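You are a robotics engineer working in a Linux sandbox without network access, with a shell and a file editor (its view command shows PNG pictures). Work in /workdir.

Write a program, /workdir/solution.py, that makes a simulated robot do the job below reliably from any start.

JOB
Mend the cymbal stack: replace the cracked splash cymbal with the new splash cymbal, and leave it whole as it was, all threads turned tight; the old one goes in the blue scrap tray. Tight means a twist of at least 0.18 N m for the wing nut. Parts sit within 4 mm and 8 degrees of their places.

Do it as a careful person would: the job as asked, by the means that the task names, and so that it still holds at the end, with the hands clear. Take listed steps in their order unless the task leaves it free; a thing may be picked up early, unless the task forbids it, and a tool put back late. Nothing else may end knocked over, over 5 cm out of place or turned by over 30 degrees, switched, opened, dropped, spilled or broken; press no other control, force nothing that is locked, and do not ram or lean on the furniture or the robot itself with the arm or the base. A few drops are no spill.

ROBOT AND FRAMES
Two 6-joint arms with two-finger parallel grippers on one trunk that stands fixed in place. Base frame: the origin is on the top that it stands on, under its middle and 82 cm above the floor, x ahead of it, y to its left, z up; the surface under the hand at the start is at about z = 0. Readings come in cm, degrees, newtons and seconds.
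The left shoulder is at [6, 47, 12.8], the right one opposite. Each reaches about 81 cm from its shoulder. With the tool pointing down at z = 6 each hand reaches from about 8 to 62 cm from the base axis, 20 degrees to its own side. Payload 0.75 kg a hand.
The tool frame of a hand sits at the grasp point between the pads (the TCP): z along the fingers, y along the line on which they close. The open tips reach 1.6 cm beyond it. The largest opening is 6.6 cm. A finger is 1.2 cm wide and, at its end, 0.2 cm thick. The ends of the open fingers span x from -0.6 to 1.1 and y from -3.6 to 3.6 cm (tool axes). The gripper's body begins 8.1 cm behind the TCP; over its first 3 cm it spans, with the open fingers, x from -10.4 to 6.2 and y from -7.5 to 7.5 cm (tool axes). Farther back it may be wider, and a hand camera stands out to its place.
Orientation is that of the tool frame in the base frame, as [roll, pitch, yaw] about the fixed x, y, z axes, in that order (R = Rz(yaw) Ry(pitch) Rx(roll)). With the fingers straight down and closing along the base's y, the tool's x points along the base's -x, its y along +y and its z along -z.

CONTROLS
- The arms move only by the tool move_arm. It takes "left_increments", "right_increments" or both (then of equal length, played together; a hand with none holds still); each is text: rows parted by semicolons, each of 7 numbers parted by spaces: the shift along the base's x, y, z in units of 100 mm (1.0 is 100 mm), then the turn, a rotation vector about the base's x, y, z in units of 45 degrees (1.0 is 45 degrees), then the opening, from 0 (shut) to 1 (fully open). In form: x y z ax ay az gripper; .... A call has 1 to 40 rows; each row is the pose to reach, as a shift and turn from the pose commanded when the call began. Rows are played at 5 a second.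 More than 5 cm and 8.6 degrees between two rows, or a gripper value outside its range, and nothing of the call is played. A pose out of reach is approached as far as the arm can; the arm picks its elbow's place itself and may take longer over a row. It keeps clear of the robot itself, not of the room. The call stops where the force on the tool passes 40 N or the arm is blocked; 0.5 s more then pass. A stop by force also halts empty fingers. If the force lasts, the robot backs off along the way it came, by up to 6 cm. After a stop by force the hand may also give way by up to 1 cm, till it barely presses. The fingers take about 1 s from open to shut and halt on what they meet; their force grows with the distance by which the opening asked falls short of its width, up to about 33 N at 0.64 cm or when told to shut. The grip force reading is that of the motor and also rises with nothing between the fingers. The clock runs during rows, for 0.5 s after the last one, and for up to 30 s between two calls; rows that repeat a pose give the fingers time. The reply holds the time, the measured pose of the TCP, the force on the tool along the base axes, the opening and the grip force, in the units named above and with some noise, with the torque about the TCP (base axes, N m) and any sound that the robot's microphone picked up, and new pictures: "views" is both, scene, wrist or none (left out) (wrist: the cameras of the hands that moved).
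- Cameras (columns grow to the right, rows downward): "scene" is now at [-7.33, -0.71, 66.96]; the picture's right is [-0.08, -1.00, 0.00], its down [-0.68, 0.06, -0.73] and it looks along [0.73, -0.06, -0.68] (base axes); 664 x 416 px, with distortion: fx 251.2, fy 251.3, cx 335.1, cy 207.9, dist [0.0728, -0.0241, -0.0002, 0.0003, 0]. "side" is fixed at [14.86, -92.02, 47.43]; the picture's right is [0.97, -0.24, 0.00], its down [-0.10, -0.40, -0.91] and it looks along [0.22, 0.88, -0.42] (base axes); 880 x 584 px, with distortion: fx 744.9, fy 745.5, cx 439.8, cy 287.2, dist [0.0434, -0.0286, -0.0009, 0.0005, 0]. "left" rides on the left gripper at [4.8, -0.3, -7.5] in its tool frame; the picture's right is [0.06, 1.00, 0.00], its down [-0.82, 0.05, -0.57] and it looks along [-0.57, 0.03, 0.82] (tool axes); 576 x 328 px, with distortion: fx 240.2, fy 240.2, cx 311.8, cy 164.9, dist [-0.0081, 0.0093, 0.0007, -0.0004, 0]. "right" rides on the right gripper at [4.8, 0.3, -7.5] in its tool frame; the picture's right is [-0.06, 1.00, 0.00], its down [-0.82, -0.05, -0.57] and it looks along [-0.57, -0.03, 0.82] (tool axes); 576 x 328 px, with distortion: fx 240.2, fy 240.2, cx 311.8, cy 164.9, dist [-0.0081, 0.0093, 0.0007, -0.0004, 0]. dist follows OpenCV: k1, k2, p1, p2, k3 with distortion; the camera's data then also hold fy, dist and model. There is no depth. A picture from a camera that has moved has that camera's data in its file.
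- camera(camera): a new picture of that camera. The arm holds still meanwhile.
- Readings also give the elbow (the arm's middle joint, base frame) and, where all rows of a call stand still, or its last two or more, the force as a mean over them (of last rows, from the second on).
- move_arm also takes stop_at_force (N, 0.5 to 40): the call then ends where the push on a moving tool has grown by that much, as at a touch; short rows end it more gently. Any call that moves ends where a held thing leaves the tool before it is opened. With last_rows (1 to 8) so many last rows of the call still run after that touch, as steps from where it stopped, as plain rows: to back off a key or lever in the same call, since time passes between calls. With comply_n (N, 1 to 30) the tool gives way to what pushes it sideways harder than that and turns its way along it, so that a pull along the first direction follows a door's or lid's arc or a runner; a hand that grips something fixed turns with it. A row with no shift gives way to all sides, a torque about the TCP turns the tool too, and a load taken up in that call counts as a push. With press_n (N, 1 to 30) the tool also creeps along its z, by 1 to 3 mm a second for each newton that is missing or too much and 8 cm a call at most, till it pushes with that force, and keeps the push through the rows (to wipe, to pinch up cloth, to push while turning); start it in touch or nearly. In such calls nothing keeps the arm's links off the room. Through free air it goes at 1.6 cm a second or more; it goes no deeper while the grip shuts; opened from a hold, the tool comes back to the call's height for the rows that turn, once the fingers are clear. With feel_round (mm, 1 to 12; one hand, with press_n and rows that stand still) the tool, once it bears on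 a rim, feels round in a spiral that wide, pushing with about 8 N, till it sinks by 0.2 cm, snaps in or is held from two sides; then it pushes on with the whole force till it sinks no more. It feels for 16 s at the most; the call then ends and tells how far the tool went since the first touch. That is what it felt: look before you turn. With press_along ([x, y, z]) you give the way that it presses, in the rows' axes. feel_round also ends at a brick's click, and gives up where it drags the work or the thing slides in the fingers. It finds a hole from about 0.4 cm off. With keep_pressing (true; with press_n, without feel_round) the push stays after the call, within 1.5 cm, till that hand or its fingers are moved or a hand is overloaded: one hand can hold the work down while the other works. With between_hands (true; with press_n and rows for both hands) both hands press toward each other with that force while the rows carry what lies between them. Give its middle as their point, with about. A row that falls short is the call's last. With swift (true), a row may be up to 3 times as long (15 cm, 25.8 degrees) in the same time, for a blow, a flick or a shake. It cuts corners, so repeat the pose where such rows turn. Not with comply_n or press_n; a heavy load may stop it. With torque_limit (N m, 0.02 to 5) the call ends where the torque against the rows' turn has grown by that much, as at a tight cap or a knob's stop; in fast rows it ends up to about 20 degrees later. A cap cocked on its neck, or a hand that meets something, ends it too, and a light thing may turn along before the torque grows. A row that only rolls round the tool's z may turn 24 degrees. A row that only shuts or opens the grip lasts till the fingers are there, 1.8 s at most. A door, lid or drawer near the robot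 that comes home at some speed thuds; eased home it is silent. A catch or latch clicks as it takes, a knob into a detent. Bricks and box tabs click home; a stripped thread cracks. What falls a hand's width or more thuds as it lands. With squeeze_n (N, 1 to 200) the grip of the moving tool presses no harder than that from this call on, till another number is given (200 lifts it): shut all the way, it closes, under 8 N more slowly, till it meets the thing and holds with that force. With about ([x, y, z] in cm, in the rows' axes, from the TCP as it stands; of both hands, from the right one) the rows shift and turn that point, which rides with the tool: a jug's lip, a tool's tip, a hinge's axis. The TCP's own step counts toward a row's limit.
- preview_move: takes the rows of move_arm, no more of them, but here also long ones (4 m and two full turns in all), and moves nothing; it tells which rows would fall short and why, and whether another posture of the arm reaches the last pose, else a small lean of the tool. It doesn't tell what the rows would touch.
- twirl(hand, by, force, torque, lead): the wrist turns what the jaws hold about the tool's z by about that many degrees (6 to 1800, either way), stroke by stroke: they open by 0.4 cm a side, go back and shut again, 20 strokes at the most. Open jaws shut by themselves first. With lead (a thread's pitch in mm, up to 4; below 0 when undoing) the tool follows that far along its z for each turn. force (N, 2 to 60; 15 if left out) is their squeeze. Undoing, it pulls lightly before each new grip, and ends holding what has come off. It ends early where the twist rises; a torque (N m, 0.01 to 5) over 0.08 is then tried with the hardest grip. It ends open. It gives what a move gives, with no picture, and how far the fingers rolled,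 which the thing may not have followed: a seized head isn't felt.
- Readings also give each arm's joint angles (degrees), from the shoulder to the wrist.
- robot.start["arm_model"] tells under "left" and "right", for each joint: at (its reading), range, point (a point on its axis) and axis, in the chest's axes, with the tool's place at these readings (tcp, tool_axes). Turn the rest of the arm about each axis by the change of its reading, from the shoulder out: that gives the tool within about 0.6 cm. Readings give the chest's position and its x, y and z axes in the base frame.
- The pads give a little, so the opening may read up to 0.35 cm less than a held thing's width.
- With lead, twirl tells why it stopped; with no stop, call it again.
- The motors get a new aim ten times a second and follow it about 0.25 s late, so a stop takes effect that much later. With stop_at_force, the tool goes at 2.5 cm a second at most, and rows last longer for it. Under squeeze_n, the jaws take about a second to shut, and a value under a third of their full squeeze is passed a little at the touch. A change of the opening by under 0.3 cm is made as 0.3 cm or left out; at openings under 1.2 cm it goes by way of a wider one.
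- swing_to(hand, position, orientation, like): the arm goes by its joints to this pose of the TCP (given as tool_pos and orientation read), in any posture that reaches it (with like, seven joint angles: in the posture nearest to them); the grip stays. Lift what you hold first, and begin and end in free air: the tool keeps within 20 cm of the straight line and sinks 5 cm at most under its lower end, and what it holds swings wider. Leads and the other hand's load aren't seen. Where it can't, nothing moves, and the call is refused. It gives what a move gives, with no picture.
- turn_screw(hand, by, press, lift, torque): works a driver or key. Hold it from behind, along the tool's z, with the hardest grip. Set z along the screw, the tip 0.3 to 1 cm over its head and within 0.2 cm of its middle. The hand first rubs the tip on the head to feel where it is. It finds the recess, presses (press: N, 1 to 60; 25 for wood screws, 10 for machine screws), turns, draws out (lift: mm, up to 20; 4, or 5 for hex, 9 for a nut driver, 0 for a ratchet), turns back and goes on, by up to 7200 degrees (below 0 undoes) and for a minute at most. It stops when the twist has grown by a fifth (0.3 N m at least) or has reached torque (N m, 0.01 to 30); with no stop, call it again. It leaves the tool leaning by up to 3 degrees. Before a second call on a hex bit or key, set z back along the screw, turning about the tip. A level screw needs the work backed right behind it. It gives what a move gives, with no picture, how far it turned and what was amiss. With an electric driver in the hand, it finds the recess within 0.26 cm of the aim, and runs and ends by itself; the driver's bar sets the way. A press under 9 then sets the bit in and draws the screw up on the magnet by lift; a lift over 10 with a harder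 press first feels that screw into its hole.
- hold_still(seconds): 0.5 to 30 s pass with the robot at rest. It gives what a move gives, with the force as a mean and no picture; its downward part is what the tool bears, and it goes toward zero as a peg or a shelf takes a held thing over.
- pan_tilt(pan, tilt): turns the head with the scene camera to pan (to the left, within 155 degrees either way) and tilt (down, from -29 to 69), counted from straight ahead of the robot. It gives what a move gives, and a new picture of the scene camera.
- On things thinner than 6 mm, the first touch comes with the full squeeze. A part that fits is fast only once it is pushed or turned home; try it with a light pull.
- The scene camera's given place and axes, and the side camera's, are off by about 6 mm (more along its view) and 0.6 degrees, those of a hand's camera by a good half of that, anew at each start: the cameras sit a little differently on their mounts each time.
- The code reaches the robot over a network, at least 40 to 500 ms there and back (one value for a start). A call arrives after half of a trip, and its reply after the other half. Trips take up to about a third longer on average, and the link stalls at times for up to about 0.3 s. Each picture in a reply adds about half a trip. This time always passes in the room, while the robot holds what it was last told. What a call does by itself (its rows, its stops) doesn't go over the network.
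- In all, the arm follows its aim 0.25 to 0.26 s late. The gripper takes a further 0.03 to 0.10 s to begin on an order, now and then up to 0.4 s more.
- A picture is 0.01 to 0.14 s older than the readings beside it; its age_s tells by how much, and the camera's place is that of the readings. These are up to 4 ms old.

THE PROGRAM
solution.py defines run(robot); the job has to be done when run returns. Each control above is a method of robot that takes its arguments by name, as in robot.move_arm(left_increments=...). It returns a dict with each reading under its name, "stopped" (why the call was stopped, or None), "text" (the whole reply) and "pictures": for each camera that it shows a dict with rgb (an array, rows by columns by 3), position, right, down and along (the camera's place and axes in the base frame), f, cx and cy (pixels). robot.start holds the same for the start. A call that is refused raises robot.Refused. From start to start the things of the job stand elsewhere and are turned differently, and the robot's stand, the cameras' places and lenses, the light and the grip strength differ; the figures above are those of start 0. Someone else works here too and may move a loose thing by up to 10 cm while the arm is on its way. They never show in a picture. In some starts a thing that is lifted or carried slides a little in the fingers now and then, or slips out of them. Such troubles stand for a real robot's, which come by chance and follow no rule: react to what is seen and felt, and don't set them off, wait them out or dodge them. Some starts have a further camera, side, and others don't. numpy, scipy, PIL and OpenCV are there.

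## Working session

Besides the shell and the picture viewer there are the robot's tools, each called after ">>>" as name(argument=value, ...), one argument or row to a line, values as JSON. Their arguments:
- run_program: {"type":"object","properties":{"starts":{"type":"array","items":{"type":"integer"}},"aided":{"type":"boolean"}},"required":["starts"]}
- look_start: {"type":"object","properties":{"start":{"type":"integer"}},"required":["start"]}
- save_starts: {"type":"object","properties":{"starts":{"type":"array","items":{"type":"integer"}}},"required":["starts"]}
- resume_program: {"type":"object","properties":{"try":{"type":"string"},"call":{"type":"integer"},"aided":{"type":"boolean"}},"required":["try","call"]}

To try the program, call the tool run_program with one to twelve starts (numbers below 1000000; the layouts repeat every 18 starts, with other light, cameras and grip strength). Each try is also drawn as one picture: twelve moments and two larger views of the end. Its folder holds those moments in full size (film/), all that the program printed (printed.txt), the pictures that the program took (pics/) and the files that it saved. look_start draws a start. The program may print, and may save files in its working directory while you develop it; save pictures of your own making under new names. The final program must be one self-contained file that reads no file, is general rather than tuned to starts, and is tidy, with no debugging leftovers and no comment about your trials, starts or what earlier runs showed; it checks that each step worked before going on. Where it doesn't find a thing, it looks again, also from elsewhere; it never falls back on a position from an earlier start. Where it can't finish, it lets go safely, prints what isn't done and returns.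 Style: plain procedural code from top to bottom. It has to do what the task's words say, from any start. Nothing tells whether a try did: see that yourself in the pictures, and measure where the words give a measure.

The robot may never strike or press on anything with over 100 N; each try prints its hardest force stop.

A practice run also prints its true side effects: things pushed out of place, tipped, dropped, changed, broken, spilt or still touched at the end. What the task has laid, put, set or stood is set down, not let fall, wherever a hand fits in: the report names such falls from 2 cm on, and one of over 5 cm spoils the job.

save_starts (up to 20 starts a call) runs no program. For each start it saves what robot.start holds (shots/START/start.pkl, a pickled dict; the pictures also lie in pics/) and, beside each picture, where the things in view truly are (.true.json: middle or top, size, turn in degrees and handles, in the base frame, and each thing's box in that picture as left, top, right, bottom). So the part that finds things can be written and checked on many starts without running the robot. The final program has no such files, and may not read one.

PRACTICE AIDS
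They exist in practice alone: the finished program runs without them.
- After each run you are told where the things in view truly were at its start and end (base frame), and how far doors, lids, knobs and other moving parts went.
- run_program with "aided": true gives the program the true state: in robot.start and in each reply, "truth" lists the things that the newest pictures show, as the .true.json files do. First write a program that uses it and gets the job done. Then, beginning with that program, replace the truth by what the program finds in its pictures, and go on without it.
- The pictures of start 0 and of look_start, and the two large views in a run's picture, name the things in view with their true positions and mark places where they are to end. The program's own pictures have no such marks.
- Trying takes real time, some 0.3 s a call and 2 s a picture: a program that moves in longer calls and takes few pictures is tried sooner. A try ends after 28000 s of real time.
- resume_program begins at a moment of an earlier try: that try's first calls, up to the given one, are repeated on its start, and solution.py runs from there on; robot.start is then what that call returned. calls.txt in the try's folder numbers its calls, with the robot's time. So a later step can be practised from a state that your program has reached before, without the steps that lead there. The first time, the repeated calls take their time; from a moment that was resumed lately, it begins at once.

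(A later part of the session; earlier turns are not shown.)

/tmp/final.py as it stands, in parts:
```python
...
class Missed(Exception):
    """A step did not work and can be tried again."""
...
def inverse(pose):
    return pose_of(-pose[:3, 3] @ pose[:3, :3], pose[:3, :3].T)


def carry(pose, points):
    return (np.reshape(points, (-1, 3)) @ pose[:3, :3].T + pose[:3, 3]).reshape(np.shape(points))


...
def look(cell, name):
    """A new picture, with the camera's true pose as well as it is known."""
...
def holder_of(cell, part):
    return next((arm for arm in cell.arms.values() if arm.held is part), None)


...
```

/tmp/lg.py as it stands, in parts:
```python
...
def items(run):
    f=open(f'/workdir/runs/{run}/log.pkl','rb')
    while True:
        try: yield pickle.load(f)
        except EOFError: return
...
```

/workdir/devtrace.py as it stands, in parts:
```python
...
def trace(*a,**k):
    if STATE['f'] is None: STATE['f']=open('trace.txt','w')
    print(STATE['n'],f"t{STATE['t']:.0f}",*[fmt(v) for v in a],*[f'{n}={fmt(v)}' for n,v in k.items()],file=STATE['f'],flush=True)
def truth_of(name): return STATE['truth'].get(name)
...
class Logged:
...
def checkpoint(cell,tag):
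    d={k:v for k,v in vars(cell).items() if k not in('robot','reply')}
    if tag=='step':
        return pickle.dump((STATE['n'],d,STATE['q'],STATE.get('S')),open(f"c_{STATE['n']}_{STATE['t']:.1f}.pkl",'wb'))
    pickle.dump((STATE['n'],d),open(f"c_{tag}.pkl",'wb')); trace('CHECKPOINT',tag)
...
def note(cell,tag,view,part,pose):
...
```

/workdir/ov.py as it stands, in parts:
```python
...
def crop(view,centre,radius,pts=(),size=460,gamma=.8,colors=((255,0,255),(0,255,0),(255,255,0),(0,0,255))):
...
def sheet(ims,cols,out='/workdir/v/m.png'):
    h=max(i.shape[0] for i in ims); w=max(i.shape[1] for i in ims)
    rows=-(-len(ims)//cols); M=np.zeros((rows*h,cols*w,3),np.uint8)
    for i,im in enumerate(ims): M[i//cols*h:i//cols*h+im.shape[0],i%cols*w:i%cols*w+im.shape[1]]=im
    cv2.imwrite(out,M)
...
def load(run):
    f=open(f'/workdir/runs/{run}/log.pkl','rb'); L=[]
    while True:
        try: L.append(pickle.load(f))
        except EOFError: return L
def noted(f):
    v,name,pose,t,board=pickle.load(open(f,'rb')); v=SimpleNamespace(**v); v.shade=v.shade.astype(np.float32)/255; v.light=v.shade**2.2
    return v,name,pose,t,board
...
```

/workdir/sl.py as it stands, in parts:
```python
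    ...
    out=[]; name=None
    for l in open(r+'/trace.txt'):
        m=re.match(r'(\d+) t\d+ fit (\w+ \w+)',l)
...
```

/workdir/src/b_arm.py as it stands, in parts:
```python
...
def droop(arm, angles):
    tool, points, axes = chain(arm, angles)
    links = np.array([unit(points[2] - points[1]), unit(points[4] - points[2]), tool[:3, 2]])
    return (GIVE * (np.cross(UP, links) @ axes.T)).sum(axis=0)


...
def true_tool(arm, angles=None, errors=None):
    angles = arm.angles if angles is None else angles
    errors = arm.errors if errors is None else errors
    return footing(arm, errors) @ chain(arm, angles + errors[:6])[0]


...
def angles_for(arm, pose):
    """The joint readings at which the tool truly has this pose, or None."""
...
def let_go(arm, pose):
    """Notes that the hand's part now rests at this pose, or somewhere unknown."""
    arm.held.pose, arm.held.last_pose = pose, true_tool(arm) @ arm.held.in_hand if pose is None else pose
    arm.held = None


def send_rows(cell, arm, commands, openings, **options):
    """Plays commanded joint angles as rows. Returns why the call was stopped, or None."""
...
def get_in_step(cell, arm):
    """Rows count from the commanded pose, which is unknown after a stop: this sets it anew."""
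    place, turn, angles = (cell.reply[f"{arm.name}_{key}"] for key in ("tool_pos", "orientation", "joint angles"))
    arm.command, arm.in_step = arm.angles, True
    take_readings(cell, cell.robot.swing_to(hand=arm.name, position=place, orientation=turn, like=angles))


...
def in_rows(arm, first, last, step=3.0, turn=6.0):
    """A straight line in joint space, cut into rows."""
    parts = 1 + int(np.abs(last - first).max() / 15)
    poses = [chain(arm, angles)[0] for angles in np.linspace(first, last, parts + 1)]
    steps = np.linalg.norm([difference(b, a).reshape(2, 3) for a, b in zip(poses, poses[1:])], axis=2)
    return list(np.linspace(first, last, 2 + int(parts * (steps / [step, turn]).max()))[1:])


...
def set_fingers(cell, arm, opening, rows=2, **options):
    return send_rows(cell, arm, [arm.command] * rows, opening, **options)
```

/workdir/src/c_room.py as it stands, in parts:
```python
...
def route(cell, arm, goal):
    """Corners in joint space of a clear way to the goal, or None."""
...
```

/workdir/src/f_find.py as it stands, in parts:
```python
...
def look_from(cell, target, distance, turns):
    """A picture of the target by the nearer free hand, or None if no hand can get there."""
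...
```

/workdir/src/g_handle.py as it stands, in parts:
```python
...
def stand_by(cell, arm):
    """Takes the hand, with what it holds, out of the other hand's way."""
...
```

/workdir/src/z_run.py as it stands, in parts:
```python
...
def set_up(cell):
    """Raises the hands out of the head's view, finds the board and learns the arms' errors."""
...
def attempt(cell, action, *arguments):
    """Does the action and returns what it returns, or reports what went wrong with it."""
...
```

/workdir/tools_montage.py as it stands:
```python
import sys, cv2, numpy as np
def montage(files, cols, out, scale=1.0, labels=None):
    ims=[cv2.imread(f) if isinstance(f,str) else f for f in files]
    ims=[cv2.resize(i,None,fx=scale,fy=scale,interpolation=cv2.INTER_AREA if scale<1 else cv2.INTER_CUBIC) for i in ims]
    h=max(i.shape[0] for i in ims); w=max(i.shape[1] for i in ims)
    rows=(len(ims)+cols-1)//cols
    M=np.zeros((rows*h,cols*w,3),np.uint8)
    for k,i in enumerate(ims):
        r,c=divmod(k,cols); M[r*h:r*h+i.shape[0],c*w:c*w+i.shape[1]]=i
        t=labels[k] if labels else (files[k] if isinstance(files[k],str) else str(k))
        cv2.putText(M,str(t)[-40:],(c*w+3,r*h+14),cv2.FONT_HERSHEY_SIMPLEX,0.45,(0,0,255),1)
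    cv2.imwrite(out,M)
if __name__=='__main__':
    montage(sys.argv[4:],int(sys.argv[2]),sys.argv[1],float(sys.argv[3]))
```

```bash
cd /workdir && cat lg.py; python lg.py 069_start142 154 161 | cut -c1-220; cat ov.py
```

```text
import pickle,sys
def items(run):
    f=open(f'/workdir/runs/{run}/log.pkl','rb')
    while True:
        try: yield pickle.load(f)
        except EOFError: return
run,a,b=sys.argv[1],int(sys.argv[2]),int(sys.argv[3]); h=sys.argv[4] if len(sys.argv)>4 else 'right'
for n,name,kw,d in items(run):
    if a<=n<=b and name!='camera':
        rows=kw.get(h+'_increments','').split(';')
        print(n,name,len(rows),[round(float(x),3) for x in rows[-1].split()],d.get(h+'_tool_pos'),d.get(h+'_ft_force'),d.get(h+'_ft_torque'),d.get(h+'_gripper_width'))
154 move_arm 1 [] [23.84, -36.33, 30.23] [0.7, -0.3, -1.4] [0.1, -0.05, -0.01] 6.59
155 move_arm 1 [] [23.84, -36.34, 30.25] [0.0, 0.1, -1.4] [0.07, -0.07, -0.01] 6.59
156 move_arm 1 [] [23.83, -36.34, 30.26] [1.3, 1.2, 1.8] [-0.06, 0.16, 0.0] 6.59
157 move_arm 1 [] [23.83, -36.34, 30.27] [2.3, 0.7, 1.4] [-0.02, 0.16, 0.04] 6.59
158 move_arm 1 [] [23.83, -36.34, 30.28] [1.6, 1.3, 0.3] [-0.05, 0.12, 0.05] 6.59
159 move_arm 1 [] [23.84, -36.35, 30.28] [0.9, 1.6, 1.1] [0.02, 0.05, 0.01] 6.59
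160 move_arm 1 [] [23.84, -36.35, 30.29] [2.1, 0.6, 2.2] [-0.07, 0.19, 0.03] 6.59
161 swing_to 1 [] [23.84, -36.35, 30.28] [1.5, 0.8, 1.2] [-0.05, 0.19, 0.01] 6.59
import sys,pickle,glob,numpy as np,cv2
sys.path.insert(0,'/workdir')
from tools_montage import montage
import solution as S
from solution import *
from types import SimpleNamespace
np.set_printoptions(precision=2,suppress=True,linewidth=200)
def cell_of(run,tag):
    f=(glob.glob(f'/workdir/runs/{run}*/c_{tag}.pkl')+glob.glob(f'/workdir/runs/{run}*/c_{tag}_*.pkl'))[0]
    return SimpleNamespace(**pickle.load(open(f,'rb'))[1])
def views(run,tag): return [pickle.load(open(f,'rb')) for f in sorted(glob.glob(f'/workdir/runs/{run}/d_*_{tag}.pkl'))]
def crop(view,centre,radius,pts=(),size=460,gamma=.8,colors=((255,0,255),(0,255,0),(255,255,0),(0,0,255))):
    c=project(view,np.asarray(centre,float)); r=radius*view.focal[0]/carry(inverse(view.pose),centre)[2]
    k=size/(2*r); M=np.array([[k,0,size/2-k*c[0]],[0,k,size/2-k*c[1]]])
    im=cv2.warpAffine((np.clip(view.shade,0,1)**gamma*255).astype(np.uint8)[:,:,::-1].copy(),M,(size,size),flags=cv2.INTER_CUBIC)
    for i,P in enumerate(pts):
        P=np.asarray(P); P=P[:,0] if P.ndim==3 else P
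        if len(P)==0: continue
        for u,v in project(view,P)*k+M[:,2]:
            if abs(u)<5000 and abs(v)<5000: cv2.circle(im,(int(round(u)),int(round(v))),1,colors[i%len(colors)],-1)
    return im
def sheet(ims,cols,out='/workdir/v/m.png'):
    h=max(i.shape[0] for i in ims); w=max(i.shape[1] for i in ims)
    rows=-(-len(ims)//cols); M=np.zeros((rows*h,cols*w,3),np.uint8)
    for i,im in enumerate(ims): M[i//cols*h:i//cols*h+im.shape[0],i%cols*w:i%cols*w+im.shape[1]]=im
    cv2.imwrite(out,M)
def triangulate(vs,pixels):
    A=np.zeros((3,3));b=np.zeros(3)
    for v,p in zip(vs,pixels):
        d=ray_through(v,p); P=np.eye(3)-np.outer(d,d); A+=P; b+=P@v.pose[:3,3]
    return np.linalg.solve(A,b)
def uncrop(view,centre,radius,px,size=460):
    c=project(view,np.asarray(centre,float)); r=radius*view.focal[0]/carry(inverse(view.pose),centre)[2]
    return c+(np.asarray(px,float)%size-size/2)*2*r/size
def load(run):
    f=open(f'/workdir/runs/{run}/log.pkl','rb'); L=[]
    while True:
        try: L.append(pickle.load(f))
        except EOFError: return L
def noted(f):
    v,name,pose,t,board=pickle.load(open(f,'rb')); v=SimpleNamespace(**v); v.shade=v.shade.astype(np.float32)/255; v.light=v.shade**2.2
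    return v,name,pose,t,board
def show_notes(files,cols=4,size=340,whole=False):
    c=SimpleNamespace(); set_up_parts(c); ims=[]
    for f in files:
        v,name,pose,t,board=noted(f); part=next(p for p in c.parts if p.name==name)
        if pose is None or whole:
            im=(np.clip(v.shade,0,1)**.8*255).astype(np.uint8)[:,:,::-1].copy()
            if pose is not None:
                for u,w in project(v,outline_of(v,part,pose)[:,0]): cv2.circle(im,(int(u),int(w)),1,(255,0,255),-1)
            im=cv2.resize(im,(size,size*im.shape[0]//im.shape[1]),interpolation=cv2.INTER_AREA)
        else: im=crop(v,carry(pose,UP*part.height/2),part.radius*1.45,[outline_of(v,part,pose)],size)
        cv2.putText(im,'/'.join(f.split('/')[-2:])[4:-4],(3,12),0,.42,(255,255,255),1); ims.append(im)
    sheet(ims,cols)

def ray_through(view, pixel):
    flat = cv2.undistortPoints(((np.asarray(pixel, float) - view.middle) / view.focal).reshape(1, 1, 2),
                               np.eye(3), view.lens)
    return view.pose[:3, :3] @ unit(np.r_[flat.ravel(), 1])


def point_at_height(view, pixel, height):
    ray = ray_through(view, pixel)
    return view.pose[:3, 3] + ray * (height - view.pose[2, 3]) / ray[2]
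```

```bash
cd /workdir && python - <<'EOF'
import pickle,glob
from ov import *
f=sorted(glob.glob('runs/069_start142/n_0174*'))[0]
v,name,pose,t,board=noted(f); print(t)
L=load('069_start142')
for n,name,kw,d in L:
    if n==170 or n==174:
        for t in d.get('truth') or []: print(n,{k:v for k,v in t.items() if k in('name','centre','size','tilt','yaw','foot_top_z')})
for n,name,kw,d in L:
    if 157<=n<=161: print(n,name,d['time_s'],d['left_tool_pos'],d['left_orientation'],d['left_gripper_width'],d['stopped'],len(kw.get('left_increments','').split(';')))
EOF
./tr 069_start142 "STOPPED|TEXT" 250 | head
```

```text
{'name': 'bell cymbal', 'centre': [27.2, 2.7, 4.8], 'size': [14.0, 14.0, 1.9], 'yaw': -124.0, 'tilt': 27, 'foot_top_z': [-0.2, 9.8]}
170 {'name': 'new splash cymbal', 'centre': [34.3, 21.0, 5.4], 'size': [20.0, 20.0, 2.3], 'yaw': -90.0, 'tilt': 0, 'foot_top_z': [4.2, 6.5]}
170 {'name': 'thick felt', 'centre': [33.3, -5.0, 10.1], 'size': [3.4, 3.4, 2.4], 'yaw': -96.0, 'tilt': 5, 'foot_top_z': [8.7, 11.5]}
170 {'name': 'bell cymbal', 'centre': [27.2, 2.7, 4.8], 'size': [14.0, 14.0, 1.9], 'yaw': -124.0, 'tilt': 27, 'foot_top_z': [-0.2, 9.8]}
170 {'name': 'wing nut', 'centre': [20.5, -12.1, 2.2], 'size': [5.2, 3.2, 2.8], 'yaw': -28.0, 'tilt': 0, 'foot_top_z': [0.8, 3.6]}
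170 {'name': 'cracked splash cymbal', 'centre': [33.4, -5.1, 7.6], 'size': [20.0, 20.0, 2.3], 'yaw': -91.0, 'tilt': 12, 'foot_top_z': [3.7, 11.4]}
170 {'name': 'scrap', 'size': [22.9, 22.9], 'yaw': -90.0}
170 {'name': 'cymbal board', 'centre': [30.8, -5.5, 3.8], 'size': [74.0, 28.0, 7.5], 'yaw': -90.0, 'tilt': 0, 'foot_top_z': [0.0, 7.5]}
170 {'name': 'cymbal stand', 'centre': [33.3, -5.0, 6.9], 'size': [13.2, 13.2, 12.2], 'yaw': -90.0, 'tilt': 0, 'foot_top_z': [0.8, 13.0]}
170 {'name': 'blue scrap tray', 'centre': [30.8, -30.0, 2.2], 'size': [23.5, 23.5, 2.8], 'yaw': -90.0, 'tilt': 0, 'foot_top_z': [0.8, 3.6]}
170 {'name': 'cymbal leaflet', 'centre': [57.7, -3.8, 13.3], 'size': [42.0, 19.3, 26.5], 'yaw': -92.0, 'tilt': 0, 'foot_top_z': [0.0, 26.5]}
174 {'name': 'new splash cymbal', 'centre': [34.3, 21.0, 5.4], 'size': [20.0, 20.0, 2.3], 'yaw': -90.0, 'tilt': 0, 'foot_top_z': [4.2, 6.5]}
174 {'name': 'thick felt', 'centre': [33.3, -5.0, 10.1], 'size': [3.4, 3.4, 2.4], 'yaw': -96.0, 'tilt': 5, 'foot_top_z': [8.7, 11.5]}
174 {'name': 'bell cymbal', 'centre': [27.2, 2.7, 4.8], 'size': [14.0, 14.0, 1.9], 'yaw': -124.0, 'tilt': 27, 'foot_top_z': [-0.2, 9.8]}
174 {'name': 'wing nut', 'centre': [20.5, -12.1, 2.2], 'size': [5.2, 3.2, 2.8], 'yaw': -28.0, 'tilt': 0, 'foot_top_z': [0.8, 3.6]}
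174 {'name': 'cracked splash cymbal', 'centre': [33.4, -5.1, 7.6], 'size': [20.0, 20.0, 2.3], 'yaw': -91.0, 'tilt': 12, 'foot_top_z': [3.7, 11.4]}
174 {'name': 'scrap', 'size': [22.9, 22.9], 'yaw': -90.0}
174 {'name': 'cymbal stand', 'centre': [33.3, -5.0, 6.9], 'size': [13.2, 13.2, 12.2], 'yaw': -90.0, 'tilt': 0, 'foot_top_z': [0.8, 13.0]}
174 {'name': 'cymbal board', 'centre': [30.8, -5.5, 3.8], 'size': [74.0, 28.0, 7.5], 'yaw': -90.0, 'tilt': 0, 'foot_top_z': [0.0, 7.5]}
174 {'name': 'cymbal leaflet', 'centre': [57.7, -3.8, 13.3], 'size': [42.0, 19.3, 26.5], 'yaw': -92.0, 'tilt': 0, 'foot_top_z': [0.0, 26.5]}
174 {'name': 'blue scrap tray', 'centre': [30.8, -30.0, 2.2], 'size': [23.5, 23.5, 2.8], 'yaw': -90.0, 'tilt': 0, 'foot_top_z': [0.8, 3.6]}
157 move_arm 426.8 [36.08, 0.59, 11.68] [99.4, -1.5, -31.1] 2.61 None 8
158 move_arm 429.0 [36.1, 0.66, 11.6] [99.2, -1.4, -30.9] 0.16 None 4
159 move_arm 433.9 [36.24, 0.58, 16.01] [99.6, -1.0, -30.8] 0.16 None 19
160 move_arm 437.3 [32.91, 4.57, 19.11] [110.3, -30.8, -40.3] 0.0 stopped in row 6 (left hand): the held thing left the tool; the commanded pose is now the measured one 19
161 swing_to 438.5 [32.92, 4.58, 18.79] [110.5, -30.4, -40.5] 0.0 None 1
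160 t437 STOPPED move_arm stopped in row 6 (left hand): the held thing left the tool; the commanded pose is now the measuone
```

```bash
cd /workdir && cat mx; cat > x22.py <<'EOF'
def drop_once(cell,name,rng,callers,shares=(.05,1.0)):
    global travel
    real=travel; todo=[(rng.choice(callers),rng.uniform(*shares))]
    def dropping(cell,arm,pose,opening=None):
        global travel
        if todo and arm.held is getattr(cell,name) and sys._getframe(1).f_code.co_name==todo[0][0]:
            what=todo.pop(); travel=real
            if not arm.in_step: get_in_step(cell,arm)
            corners=route(cell,arm,angles_for(arm,pose))
            path=sum((in_rows(arm,a,b,2.0) for a,b in zip([arm.angles]+corners,corners)),[])
            k=max(1,int(len(path)*what[1])); part=arm.held; let_go(arm,None)
            commands=[q-droop(arm,q) for q in path[:k+3]]; commands+=commands[-1:]*3
            commands=in_rows(arm,arm.command,commands[0])[:-1]+commands; n=len(commands)-3-min(3,len(path)-k)
            opens=[0.0]*n+[rng.uniform(.06,.2)]*(len(commands)-n)
            while len(commands)>36:
                send_rows(cell,arm,commands[:10],0.0); commands,opens=commands[10:],opens[10:]
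            send_rows(cell,arm,commands,opens)
            set_fingers(cell,arm,.6,rows=5)
            part.last_pose=true_tool(arm)@part.in_hand
            trace('DROP',name,*what,carry(inverse(cell.board),part.last_pose[:3,3]))
            raise Missed('dropped on purpose')
        return real(cell,arm,pose,opening)
    travel=dropping

def run(robot):
    robot = Logged(robot)
    cell = SimpleNamespace(robot=robot, setbacks=0)
    set_up(cell)
    rng=np.random.default_rng(int(abs(robot.start['pictures']['scene']['f'])*1e4)%100000)
    drop_once(cell,'bell',rng,['stand_by'])
    while cell.bell.pose is not None or holder_of(cell,cell.bell):
        attempt(cell,next_step)
    checkpoint(cell,'step'); trace('STEP dropped')
    for arm in cell.arms.values(): stand_by(cell,arm)
    view=look(cell,'scene'); note(cell,'data',view,cell.bell,None)
    t=truth_of('bell cymbal'); trace('TRUE',t)
    target=np.array(t['centre'])-np.array([*truth_of('cymbal stand')['centre'][:2],0])+cell.board[:3,3]
    for turns in ((0,30,-30),(60,90,45),(-60,-90,-45)):
        view=look_from(cell,target,27,turns)
        if view: note(cell,'data',view,cell.bell,None)
    checkpoint(cell,'end')
EOF
./mx x22.py
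```

```text
#!/bin/bash
# mx xN.py: dev build with an experiment's run()
cd /workdir; python - "$1" <<'PY'
import sys
open('/tmp/job.py','w').write(open('xt.py').read()+open('src/z_run.py').read().split('def run(')[0]+open(sys.argv[1]).read())
PY
python build.py /tmp/job.py && python -c "import ast;ast.parse(open('solution.py').read())" && python -m pyflakes solution.py 2>/dev/null | grep -v "devtrace\|may be undefined"
exit 0
```

>>> run_program(
  starts=[0,1,2,3,4,5,6,7,10,14,15,17],
  aided=true,
)

```text
start 0: the program ran to its end; ended at 398 s after 173 calls; force stops 0; side effects: none; picture: runs/079_start0/film.png
truly, at the start (base frame, cm): new splash cymbal middle [39.3, 16.0, 5.4], turned -90.0 degrees; bell cymbal middle [38.3, -10.0, 10.0], turned -90.0 degrees; wing nut middle [38.3, -10.0, 12.4], turned -90.0 degrees; cracked splash cymbal middle [38.3, -10.0, 7.2], turned -90.0 degrees; scrap top [35.8, -35.0, 1.2], turned -90.0 degrees; blue scrap tray middle [35.8, -35.0, 2.2], turned -90.0 degrees; cymbal stand middle [38.3, -10.0, 6.9], turned -90.0 degrees; cymbal board middle [35.8, -10.5, 3.8], turned -90.0 degrees; cymbal leaflet middle [61.7, -15.8, 13.3], turned -88.0 degrees
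truly, at the end (base frame, cm): new splash cymbal middle [39.3, 16.0, 5.4], turned -90.0 degrees; thick felt middle [38.3, -9.9, 9.6], turned -90.0 degrees; bell cymbal middle [21.5, 7.7, 4.2], turned 35.0 degrees; wing nut middle [25.3, -17.1, 2.2], turned -93.0 degrees; cracked splash cymbal middle [38.3, -10.0, 7.3], turned -90.0 degrees; scrap top [35.8, -35.0, 1.2], turned -90.0 degrees; blue scrap tray middle [35.8, -35.0, 2.2], turned -90.0 degrees; cymbal board middle [35.8, -10.5, 3.8], turned -90.0 degrees; cymbal stand middle [38.3, -10.0, 6.9], turned -90.0 degrees
Setback: dropped on purpose.

start 1: the program ran to its end; ended at 427 s after 183 calls; force stops 0; side effects: none; picture: runs/079_start1/film.png
truly, at the start (base frame, cm): new splash cymbal middle [39.3, 36.0, 5.4], turned -90.0 degrees; bell cymbal middle [38.3, 10.0, 10.0], turned -90.0 degrees; wing nut middle [38.3, 10.0, 12.4], turned -90.0 degrees; cracked splash cymbal middle [38.3, 10.0, 7.2], turned -90.0 degrees; scrap top [35.8, -15.0, 1.2], turned -90.0 degrees; cymbal stand middle [38.3, 10.0, 6.9], turned -90.0 degrees; blue scrap tray middle [35.8, -15.0, 2.2], turned -90.0 degrees; cymbal board middle [35.8, 9.5, 3.8], turned -90.0 degrees; cymbal leaflet middle [62.7, 6.3, 13.3], turned -89.0 degrees
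truly, at the end (base frame, cm): new splash cymbal middle [39.3, 36.0, 5.4], turned -90.0 degrees; thick felt middle [38.3, 10.0, 10.1], turned -83.0 degrees; bell cymbal middle [28.9, 14.0, 4.7], turned -105.0 degrees; wing nut middle [25.3, 3.0, 2.2], turned 85.0 degrees; cracked splash cymbal middle [38.5, 10.0, 7.6], turned -89.0 degrees; scrap top [35.8, -15.0, 1.2], turned -90.0 degrees; cymbal stand middle [38.3, 10.0, 6.9], turned -90.0 degrees; cymbal board middle [35.8, 9.5, 3.8], turned -90.0 degrees; cymbal leaflet middle [62.7, 6.3, 13.3], turned -89.0 degrees; blue scrap tray middle [35.8, -15.0, 2.2], turned -90.0 degrees
Setback: dropped on purpose.

start 2: the program ran to its end; ended at 382 s after 170 calls; force stops 0; side effects: none; picture: runs/079_start2/film.png
truly, at the start (base frame, cm): new splash cymbal middle [29.3, 26.0, 5.4], turned -90.0 degrees; bell cymbal middle [28.3, 0.0, 10.0], turned -90.0 degrees; wing nut middle [28.3, 0.0, 12.4], turned -90.0 degrees; cracked splash cymbal middle [28.3, 0.0, 7.2], turned -90.0 degrees; scrap top [25.8, -25.0, 1.2], turned -90.0 degrees; cymbal stand middle [28.3, 0.0, 6.9], turned -90.0 degrees; cymbal leaflet middle [52.1, -0.6, 13.3], turned -90.0 degrees; cymbal board middle [25.8, -0.5, 3.8], turned -90.0 degrees; blue scrap tray middle [25.8, -25.0, 2.2], turned -90.0 degrees
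truly, at the end (base frame, cm): new splash cymbal middle [29.3, 26.0, 5.4], turned -90.0 degrees; thick felt middle [28.3, -0.1, 9.6], turned -98.0 degrees; bell cymbal middle [22.0, 14.4, 3.7], turned -100.0 degrees; wing nut middle [15.4, -6.9, 2.2], turned 86.0 degrees; cracked splash cymbal middle [28.3, -0.2, 7.3], turned -96.0 degrees; scrap top [25.8, -25.0, 1.2], turned -90.0 degrees; cymbal stand middle [28.3, 0.0, 6.9], turned -90.0 degrees; cymbal board middle [25.8, -0.5, 3.8], turned -90.0 degrees; blue scrap tray middle [25.8, -25.0, 2.2], turned -90.0 degrees; cymbal leaflet middle [52.1, -0.6, 13.3], turned -90.0 degrees
Setback: dropped on purpose.

start 3: the program ran to its end; ended at 373 s after 168 calls; force stops 0; side effects: none; picture: runs/079_start3/film.png
truly, at the start (base frame, cm): new splash cymbal middle [39.3, 21.0, 5.4], turned -90.0 degrees; bell cymbal middle [38.3, -5.0, 10.0], turned -90.0 degrees; wing nut middle [38.3, -5.0, 12.4], turned -90.0 degrees; cracked splash cymbal middle [38.3, -5.0, 7.2], turned -90.0 degrees; scrap top [35.8, -30.0, 1.2], turned -90.0 degrees; cymbal stand middle [38.3, -5.0, 6.9], turned -90.0 degrees; blue scrap tray middle [35.8, -30.0, 2.2], turned -90.0 degrees; cymbal board middle [35.8, -5.5, 3.8], turned -90.0 degrees; cymbal leaflet middle [62.1, -7.3, 13.3], turned -88.0 degrees
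truly, at the end (base frame, cm): new splash cymbal middle [39.4, 21.1, 5.4], turned -91.0 degrees; thick felt middle [38.3, -5.0, 9.6], turned -90.0 degrees; bell cymbal middle [26.0, 13.0, 3.4], turned -83.0 degrees; wing nut middle [25.4, -12.2, 2.2], turned -29.0 degrees; cracked splash cymbal middle [38.3, -5.0, 7.3], turned -90.0 degrees; scrap top [35.8, -30.0, 1.2], turned -90.0 degrees; cymbal stand middle [38.3, -5.0, 6.9], turned -90.0 degrees; cymbal board middle [35.8, -5.5, 3.8], turned -90.0 degrees; blue scrap tray middle [35.8, -30.0, 2.2], turned -90.0 degrees; cymbal leaflet middle [62.1, -7.3, 13.3], turned -88.0 degrees
Setback: dropped on purpose.

start 4: the program ran to its end; ended at 386 s after 170 calls; force stops 0; side effects: none; picture: runs/079_start4/film.png
truly, at the start (base frame, cm): new splash cymbal middle [29.3, 26.0, 5.4], turned -90.0 degrees; bell cymbal middle [28.3, 0.0, 10.0], turned -90.0 degrees; wing nut middle [28.3, 0.0, 12.4], turned -90.0 degrees; cracked splash cymbal middle [28.3, 0.0, 7.2], turned -90.0 degrees; scrap top [25.8, -25.0, 1.2], turned -90.0 degrees; cymbal stand middle [28.3, 0.0, 6.9], turned -90.0 degrees; cymbal leaflet middle [52.8, 3.2, 13.3], turned -92.0 degrees; cymbal board middle [25.8, -0.5, 3.8], turned -90.0 degrees; blue scrap tray middle [25.8, -25.0, 2.2], turned -90.0 degrees
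truly, at the end (base frame, cm): new splash cymbal middle [29.3, 26.0, 5.4], turned -92.0 degrees; thick felt middle [28.3, -0.1, 9.6], turned -94.0 degrees; bell cymbal middle [20.5, 14.5, 3.5], turned -144.0 degrees; wing nut middle [15.4, -6.9, 2.2], turned 87.0 degrees; cracked splash cymbal middle [28.4, -0.1, 7.3], turned -89.0 degrees; scrap top [25.8, -25.0, 1.2], turned -90.0 degrees; cymbal stand middle [28.3, 0.0, 6.9], turned -90.0 degrees; cymbal board middle [25.8, -0.5, 3.8], turned -90.0 degrees; blue scrap tray middle [25.8, -25.0, 2.2], turned -90.0 degrees; cymbal leaflet middle [52.8, 3.2, 13.3], turned -92.0 degrees
Setback: dropped on purpose.

start 5: the program ran to its end; ended at 467 s after 174 calls; force stops 0; side effects: none; picture: runs/079_start5/film.png
truly, at the start (base frame, cm): new splash cymbal middle [29.3, 26.0, 5.4], turned -90.0 degrees; bell cymbal middle [28.3, 0.0, 10.0], turned -90.0 degrees; wing nut middle [28.3, 0.0, 12.4], turned -90.0 degrees; cracked splash cymbal middle [28.3, 0.0, 7.2], turned -90.0 degrees; scrap top [25.8, -25.0, 1.2], turned -90.0 degrees; blue scrap tray middle [25.8, -25.0, 2.2], turned -90.0 degrees; cymbal leaflet middle [51.4, 3.2, 13.3], turned -89.0 degrees; cymbal stand middle [28.3, 0.0, 6.9], turned -90.0 degrees; cymbal board middle [25.8, -0.5, 3.8], turned -90.0 degrees
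truly, at the end (base frame, cm): new splash cymbal middle [29.5, 26.2, 5.9], turned -90.0 degrees; thick felt middle [28.3, 0.0, 9.6], turned -90.0 degrees; bell cymbal middle [23.6, 16.7, 2.3], turned -133.0 degrees; wing nut middle [15.3, -6.9, 2.2], turned 84.0 degrees; cracked splash cymbal middle [28.3, 0.0, 7.3], turned -90.0 degrees; scrap top [25.8, -25.0, 1.2], turned -90.0 degrees; cymbal stand middle [28.3, 0.0, 6.9], turned -90.0 degrees; cymbal board middle [25.8, -0.5, 3.8], turned -90.0 degrees; blue scrap tray middle [25.8, -25.0, 2.2], turned -90.0 degrees; cymbal leaflet middle [51.4, 3.2, 13.3], turned -89.0 degrees
Setback: dropped on purpose.

start 6: the program ran to its end; ended at 431 s after 185 calls; force stops 0; side effects: none; picture: runs/079_start6/film.png
truly, at the start (base frame, cm): new splash cymbal middle [29.3, 26.0, 5.4], turned -90.0 degrees; bell cymbal middle [28.3, 0.0, 10.0], turned -90.0 degrees; wing nut middle [28.3, 0.0, 12.4], turned -90.0 degrees; cracked splash cymbal middle [28.3, 0.0, 7.2], turned -90.0 degrees; scrap top [25.8, -25.0, 1.2], turned -90.0 degrees; blue scrap tray middle [25.8, -25.0, 2.2], turned -90.0 degrees; cymbal stand middle [28.3, 0.0, 6.9], turned -90.0 degrees; cymbal leaflet middle [51.3, -0.6, 13.3], turned -89.0 degrees; cymbal board middle [25.8, -0.5, 3.8], turned -90.0 degrees
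truly, at the end (base frame, cm): new splash cymbal middle [29.5, 26.2, 5.9], turned -90.0 degrees; thick felt middle [28.3, 0.1, 9.6], turned -90.0 degrees; bell cymbal middle [23.2, 17.3, 2.3], turned -128.0 degrees; wing nut middle [15.4, -6.9, 2.2], turned -32.0 degrees; cracked splash cymbal middle [28.3, 0.0, 7.3], turned -90.0 degrees; scrap top [25.8, -25.0, 1.2], turned -90.0 degrees; cymbal stand middle [28.3, 0.0, 6.9], turned -90.0 degrees; cymbal board middle [25.8, -0.5, 3.8], turned -90.0 degrees; blue scrap tray middle [25.8, -25.0, 2.2], turned -90.0 degrees; cymbal leaflet middle [51.3, -0.6, 13.3], turned -89.0 degrees
Setback: dropped on purpose.

start 7: the program ran to its end; ended at 388 s after 176 calls; force stops 0; side effects: none; picture: runs/079_start7/film.png
truly, at the start (base frame, cm): new splash cymbal middle [29.3, 26.0, 5.4], turned -90.0 degrees; bell cymbal middle [28.3, 0.0, 10.0], turned -90.0 degrees; wing nut middle [28.3, 0.0, 12.4], turned -90.0 degrees; cracked splash cymbal middle [28.3, 0.0, 7.2], turned -90.0 degrees; scrap top [25.8, -25.0, 1.2], turned -90.0 degrees; blue scrap tray middle [25.8, -25.0, 2.2], turned -90.0 degrees; cymbal leaflet middle [52.1, -7.0, 13.3], turned -90.0 degrees; cymbal stand middle [28.3, 0.0, 6.9], turned -90.0 degrees; cymbal board middle [25.8, -0.5, 3.8], turned -90.0 degrees
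truly, at the end (base frame, cm): new splash cymbal middle [29.4, 26.0, 5.5], turned -88.0 degrees; thick felt middle [28.3, 0.0, 9.6], turned -89.0 degrees; bell cymbal middle [16.4, 25.9, 2.5], turned -152.0 degrees; wing nut middle [15.4, -7.2, 2.2], turned 87.0 degrees; cracked splash cymbal middle [28.3, 0.0, 7.3], turned -90.0 degrees; scrap top [25.8, -25.0, 1.2], turned -90.0 degrees; blue scrap tray middle [25.8, -25.0, 2.2], turned -90.0 degrees; cymbal board middle [25.8, -0.5, 3.8], turned -90.0 degrees; cymbal stand middle [28.3, 0.0, 6.9], turned -90.0 degrees
Setback: dropped on purpose.

start 10: the program ran to its end; ended at 452 s after 184 calls; force stops 0; side effects: none; picture: runs/079_start10/film.png
truly, at the start (base frame, cm): new splash cymbal middle [34.3, 21.0, 5.4], turned -90.0 degrees; bell cymbal middle [33.3, -5.0, 10.0], turned -90.0 degrees; wing nut middle [33.3, -5.0, 12.4], turned -90.0 degrees; cracked splash cymbal middle [33.3, -5.0, 7.2], turned -90.0 degrees; scrap top [30.8, -30.0, 1.2], turned -90.0 degrees; cymbal stand middle [33.3, -5.0, 6.9], turned -90.0 degrees; blue scrap tray middle [30.8, -30.0, 2.2], turned -90.0 degrees; cymbal board middle [30.8, -5.5, 3.8], turned -90.0 degrees; cymbal leaflet middle [56.6, -2.9, 13.3], turned -91.0 degrees
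truly, at the end (base frame, cm): new splash cymbal middle [34.4, 21.2, 5.8], turned -91.0 degrees; thick felt middle [33.3, -4.9, 11.0], turned -102.0 degrees; bell cymbal middle [27.9, 8.2, 3.3], turned -115.0 degrees; wing nut middle [20.3, -12.0, 2.2], turned -105.0 degrees; cracked splash cymbal middle [33.4, -5.5, 8.1], turned -96.0 degrees; scrap top [30.8, -30.0, 1.2], turned -90.0 degrees; cymbal stand middle [33.3, -5.0, 6.9], turned -90.0 degrees; cymbal board middle [30.8, -5.5, 3.8], turned -90.0 degrees; blue scrap tray middle [30.8, -30.0, 2.2], turned -90.0 degrees; cymbal leaflet middle [56.6, -2.9, 13.3], turned -91.0 degrees
Setback: dropped on purpose.

start 14: the program ran to its end; ended at 419 s after 183 calls; force stops 0; side effects: none; picture: runs/079_start14/film.png
truly, at the start (base frame, cm): new splash cymbal middle [34.3, 31.0, 5.4], turned -90.0 degrees; bell cymbal middle [33.3, 5.0, 10.0], turned -90.0 degrees; wing nut middle [33.3, 5.0, 12.4], turned -90.0 degrees; cracked splash cymbal middle [33.3, 5.0, 7.2], turned -90.0 degrees; scrap top [30.8, -20.0, 1.2], turned -90.0 degrees; blue scrap tray middle [30.8, -20.0, 2.2], turned -90.0 degrees; cymbal stand middle [33.3, 5.0, 6.9], turned -90.0 degrees; cymbal board middle [30.8, 4.5, 3.8], turned -90.0 degrees; cymbal leaflet middle [57.3, 10.3, 13.3], turned -89.0 degrees
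truly, at the end (base frame, cm): new splash cymbal middle [34.4, 31.1, 5.6], turned -89.0 degrees; thick felt middle [33.3, 5.0, 9.6], turned -90.0 degrees; bell cymbal middle [29.2, 19.5, 2.3], turned -138.0 degrees; wing nut middle [20.3, -1.9, 2.2], turned 149.0 degrees; cracked splash cymbal middle [33.3, 4.9, 7.3], turned -90.0 degrees; scrap top [30.8, -20.0, 1.2], turned -90.0 degrees; cymbal stand middle [33.3, 5.0, 6.9], turned -90.0 degrees; cymbal board middle [30.8, 4.5, 3.8], turned -90.0 degrees; cymbal leaflet middle [57.3, 10.3, 13.3], turned -89.0 degrees; blue scrap tray middle [30.8, -20.0, 2.2], turned -90.0 degrees
Setback: dropped on purpose.

start 15: the program ran to its end; ended at 428 s after 182 calls; force stops 0; side effects: none; picture: runs/079_start15/film.png
truly, at the start (base frame, cm): new splash cymbal middle [39.3, 21.0, 5.4], turned -90.0 degrees; bell cymbal middle [38.3, -5.0, 10.0], turned -90.0 degrees; wing nut middle [38.3, -5.0, 12.4], turned -90.0 degrees; cracked splash cymbal middle [38.3, -5.0, 7.2], turned -90.0 degrees; scrap top [35.8, -30.0, 1.2], turned -90.0 degrees; cymbal stand middle [38.3, -5.0, 6.9], turned -90.0 degrees; cymbal board middle [35.8, -5.5, 3.8], turned -90.0 degrees; blue scrap tray middle [35.8, -30.0, 2.2], turned -90.0 degrees; cymbal leaflet middle [63.4, 2.6, 13.3], turned -90.0 degrees
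truly, at the end (base frame, cm): new splash cymbal middle [39.3, 20.8, 5.6], turned -93.0 degrees; thick felt middle [38.3, -4.9, 9.6], turned -90.0 degrees; bell cymbal middle [35.4, 33.6, 1.5], turned 160.0 degrees; wing nut middle [25.5, -12.2, 2.2], turned -33.0 degrees; cracked splash cymbal middle [38.3, -5.0, 7.3], turned -90.0 degrees; scrap top [35.8, -30.0, 1.2], turned -90.0 degrees; blue scrap tray middle [35.8, -30.0, 2.2], turned -90.0 degrees
Setback: dropped on purpose.

start 17: the program ran to its end; ended at 401 s after 177 calls; force stops 0; side effects: none; picture: runs/079_start17/film.png
truly, at the start (base frame, cm): new splash cymbal middle [34.3, 31.0, 5.4], turned -90.0 degrees; bell cymbal middle [33.3, 5.0, 10.0], turned -90.0 degrees; wing nut middle [33.3, 5.0, 12.4], turned -90.0 degrees; cracked splash cymbal middle [33.3, 5.0, 7.2], turned -90.0 degrees; scrap top [30.8, -20.0, 1.2], turned -90.0 degrees; blue scrap tray middle [30.8, -20.0, 2.2], turned -90.0 degrees; cymbal stand middle [33.3, 5.0, 6.9], turned -90.0 degrees; cymbal board middle [30.8, 4.5, 3.8], turned -90.0 degrees; cymbal leaflet middle [56.4, 4.2, 13.3], turned -90.0 degrees
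truly, at the end (base frame, cm): new splash cymbal middle [34.5, 31.0, 5.8], turned -90.0 degrees; thick felt middle [33.3, 5.0, 9.6], turned -90.0 degrees; bell cymbal middle [22.8, 29.1, 2.3], turned -178.0 degrees; wing nut middle [20.4, -1.9, 2.2], turned 147.0 degrees; cracked splash cymbal middle [33.3, 5.0, 7.3], turned -90.0 degrees; scrap top [30.8, -20.0, 1.2], turned -90.0 degrees; blue scrap tray middle [30.8, -20.0, 2.2], turned -90.0 degrees; cymbal board middle [30.8, 4.5, 3.8], turned -90.0 degrees; cymbal stand middle [33.3, 5.0, 6.9], turned -90.0 degrees
Setback: dropped on purpose.
```

```bash
cd /workdir && python - <<'EOF'
from ov import *
ims=[]
for r in sorted(glob.glob('runs/079_*'),key=lambda r:int(r.split('start')[1])):
    fs=sorted(glob.glob(r+'/n_*_data.pkl'))
    v,name,pose,t,board=noted(fs[0])
    L=load(r[5:]); T={}
    for n,_,kw,d in L:
        for q in d.get('truth') or []: T[q['name']]=q
    S=np.array([*T['cymbal stand']['centre'][:2],0])
    c=np.array(t['centre'])-S
    print(r[5:],len(fs),c,'tilt',t['tilt'],'new',T['new splash cymbal']['tilt'],'cracked',T['cracked splash cymbal']['tilt'],[l.split('DROP')[1].strip() for l in open(r+'/trace.txt') if 'DROP' in l])
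    v=noted(fs[1])[0]
    im=crop(v,c+board[:3,3],14,size=330); cv2.putText(im,r[9:],(3,14),0,.5,(255,255,255),1); ims.append(im)
sheet(ims,4)
EOF
```

```text
079_start0 4 [-16.8  17.7   4.2] tilt 29 new 0 cracked 0 ['bell stand_by 0.65 [-12.92  25.52  23.99]']
079_start1 4 [-9.4  4.   4.7] tilt 26 new 0 cracked 11 ['bell stand_by 0.17 [-3.09  3.45 16.63]']
079_start2 4 [-6.3 14.4  3.7] tilt 149 new 0 cracked 0 ['bell stand_by 0.29 [-5.06  9.41 19.94]']
079_start3 4 [-12.3  18.    3.4] tilt 152 new 0 cracked 0 ['bell stand_by 0.30 [-11.24  17.67  18.9 ]']
079_start4 4 [-7.8 14.5  3.5] tilt 151 new 0 cracked 0 ['bell stand_by 0.22 [-1.1   9.86 20.77]']
079_start5 4 [-4.7 16.7  2.3] tilt 163 new 18 cracked 0 ['bell stand_by 0.48 [-3.02 14.92 20.4 ]']
079_start6 4 [-5.1 17.3  2.3] tilt 161 new 18 cracked 0 ['bell stand_by 0.47 [-3.16 15.16 22.38]']
079_start7 4 [-11.9  25.9   2.5] tilt 156 new 4 cracked 0 ['bell stand_by 0.71 [-3.29 26.36 16.95]']
079_start10 4 [-5.4 13.2  3.3] tilt 165 new 16 cracked 27 ['bell stand_by 0.35 [-3.09 12.56 24.06]']
079_start14 4 [-4.1 14.5  2.3] tilt 161 new 8 cracked 0 ['bell stand_by 0.52 [-7.82 16.73 20.43]']
079_start15 4 [-2.9 38.6  1.5] tilt 161 new 10 cracked 0 ['bell stand_by 0.96 [-9.73 36.84 22.63]']
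079_start17 4 [-10.5  24.1   2.3] tilt 163 new 14 cracked 0 ['bell stand_by 0.86 [-4.62 25.75 21.23]']
```

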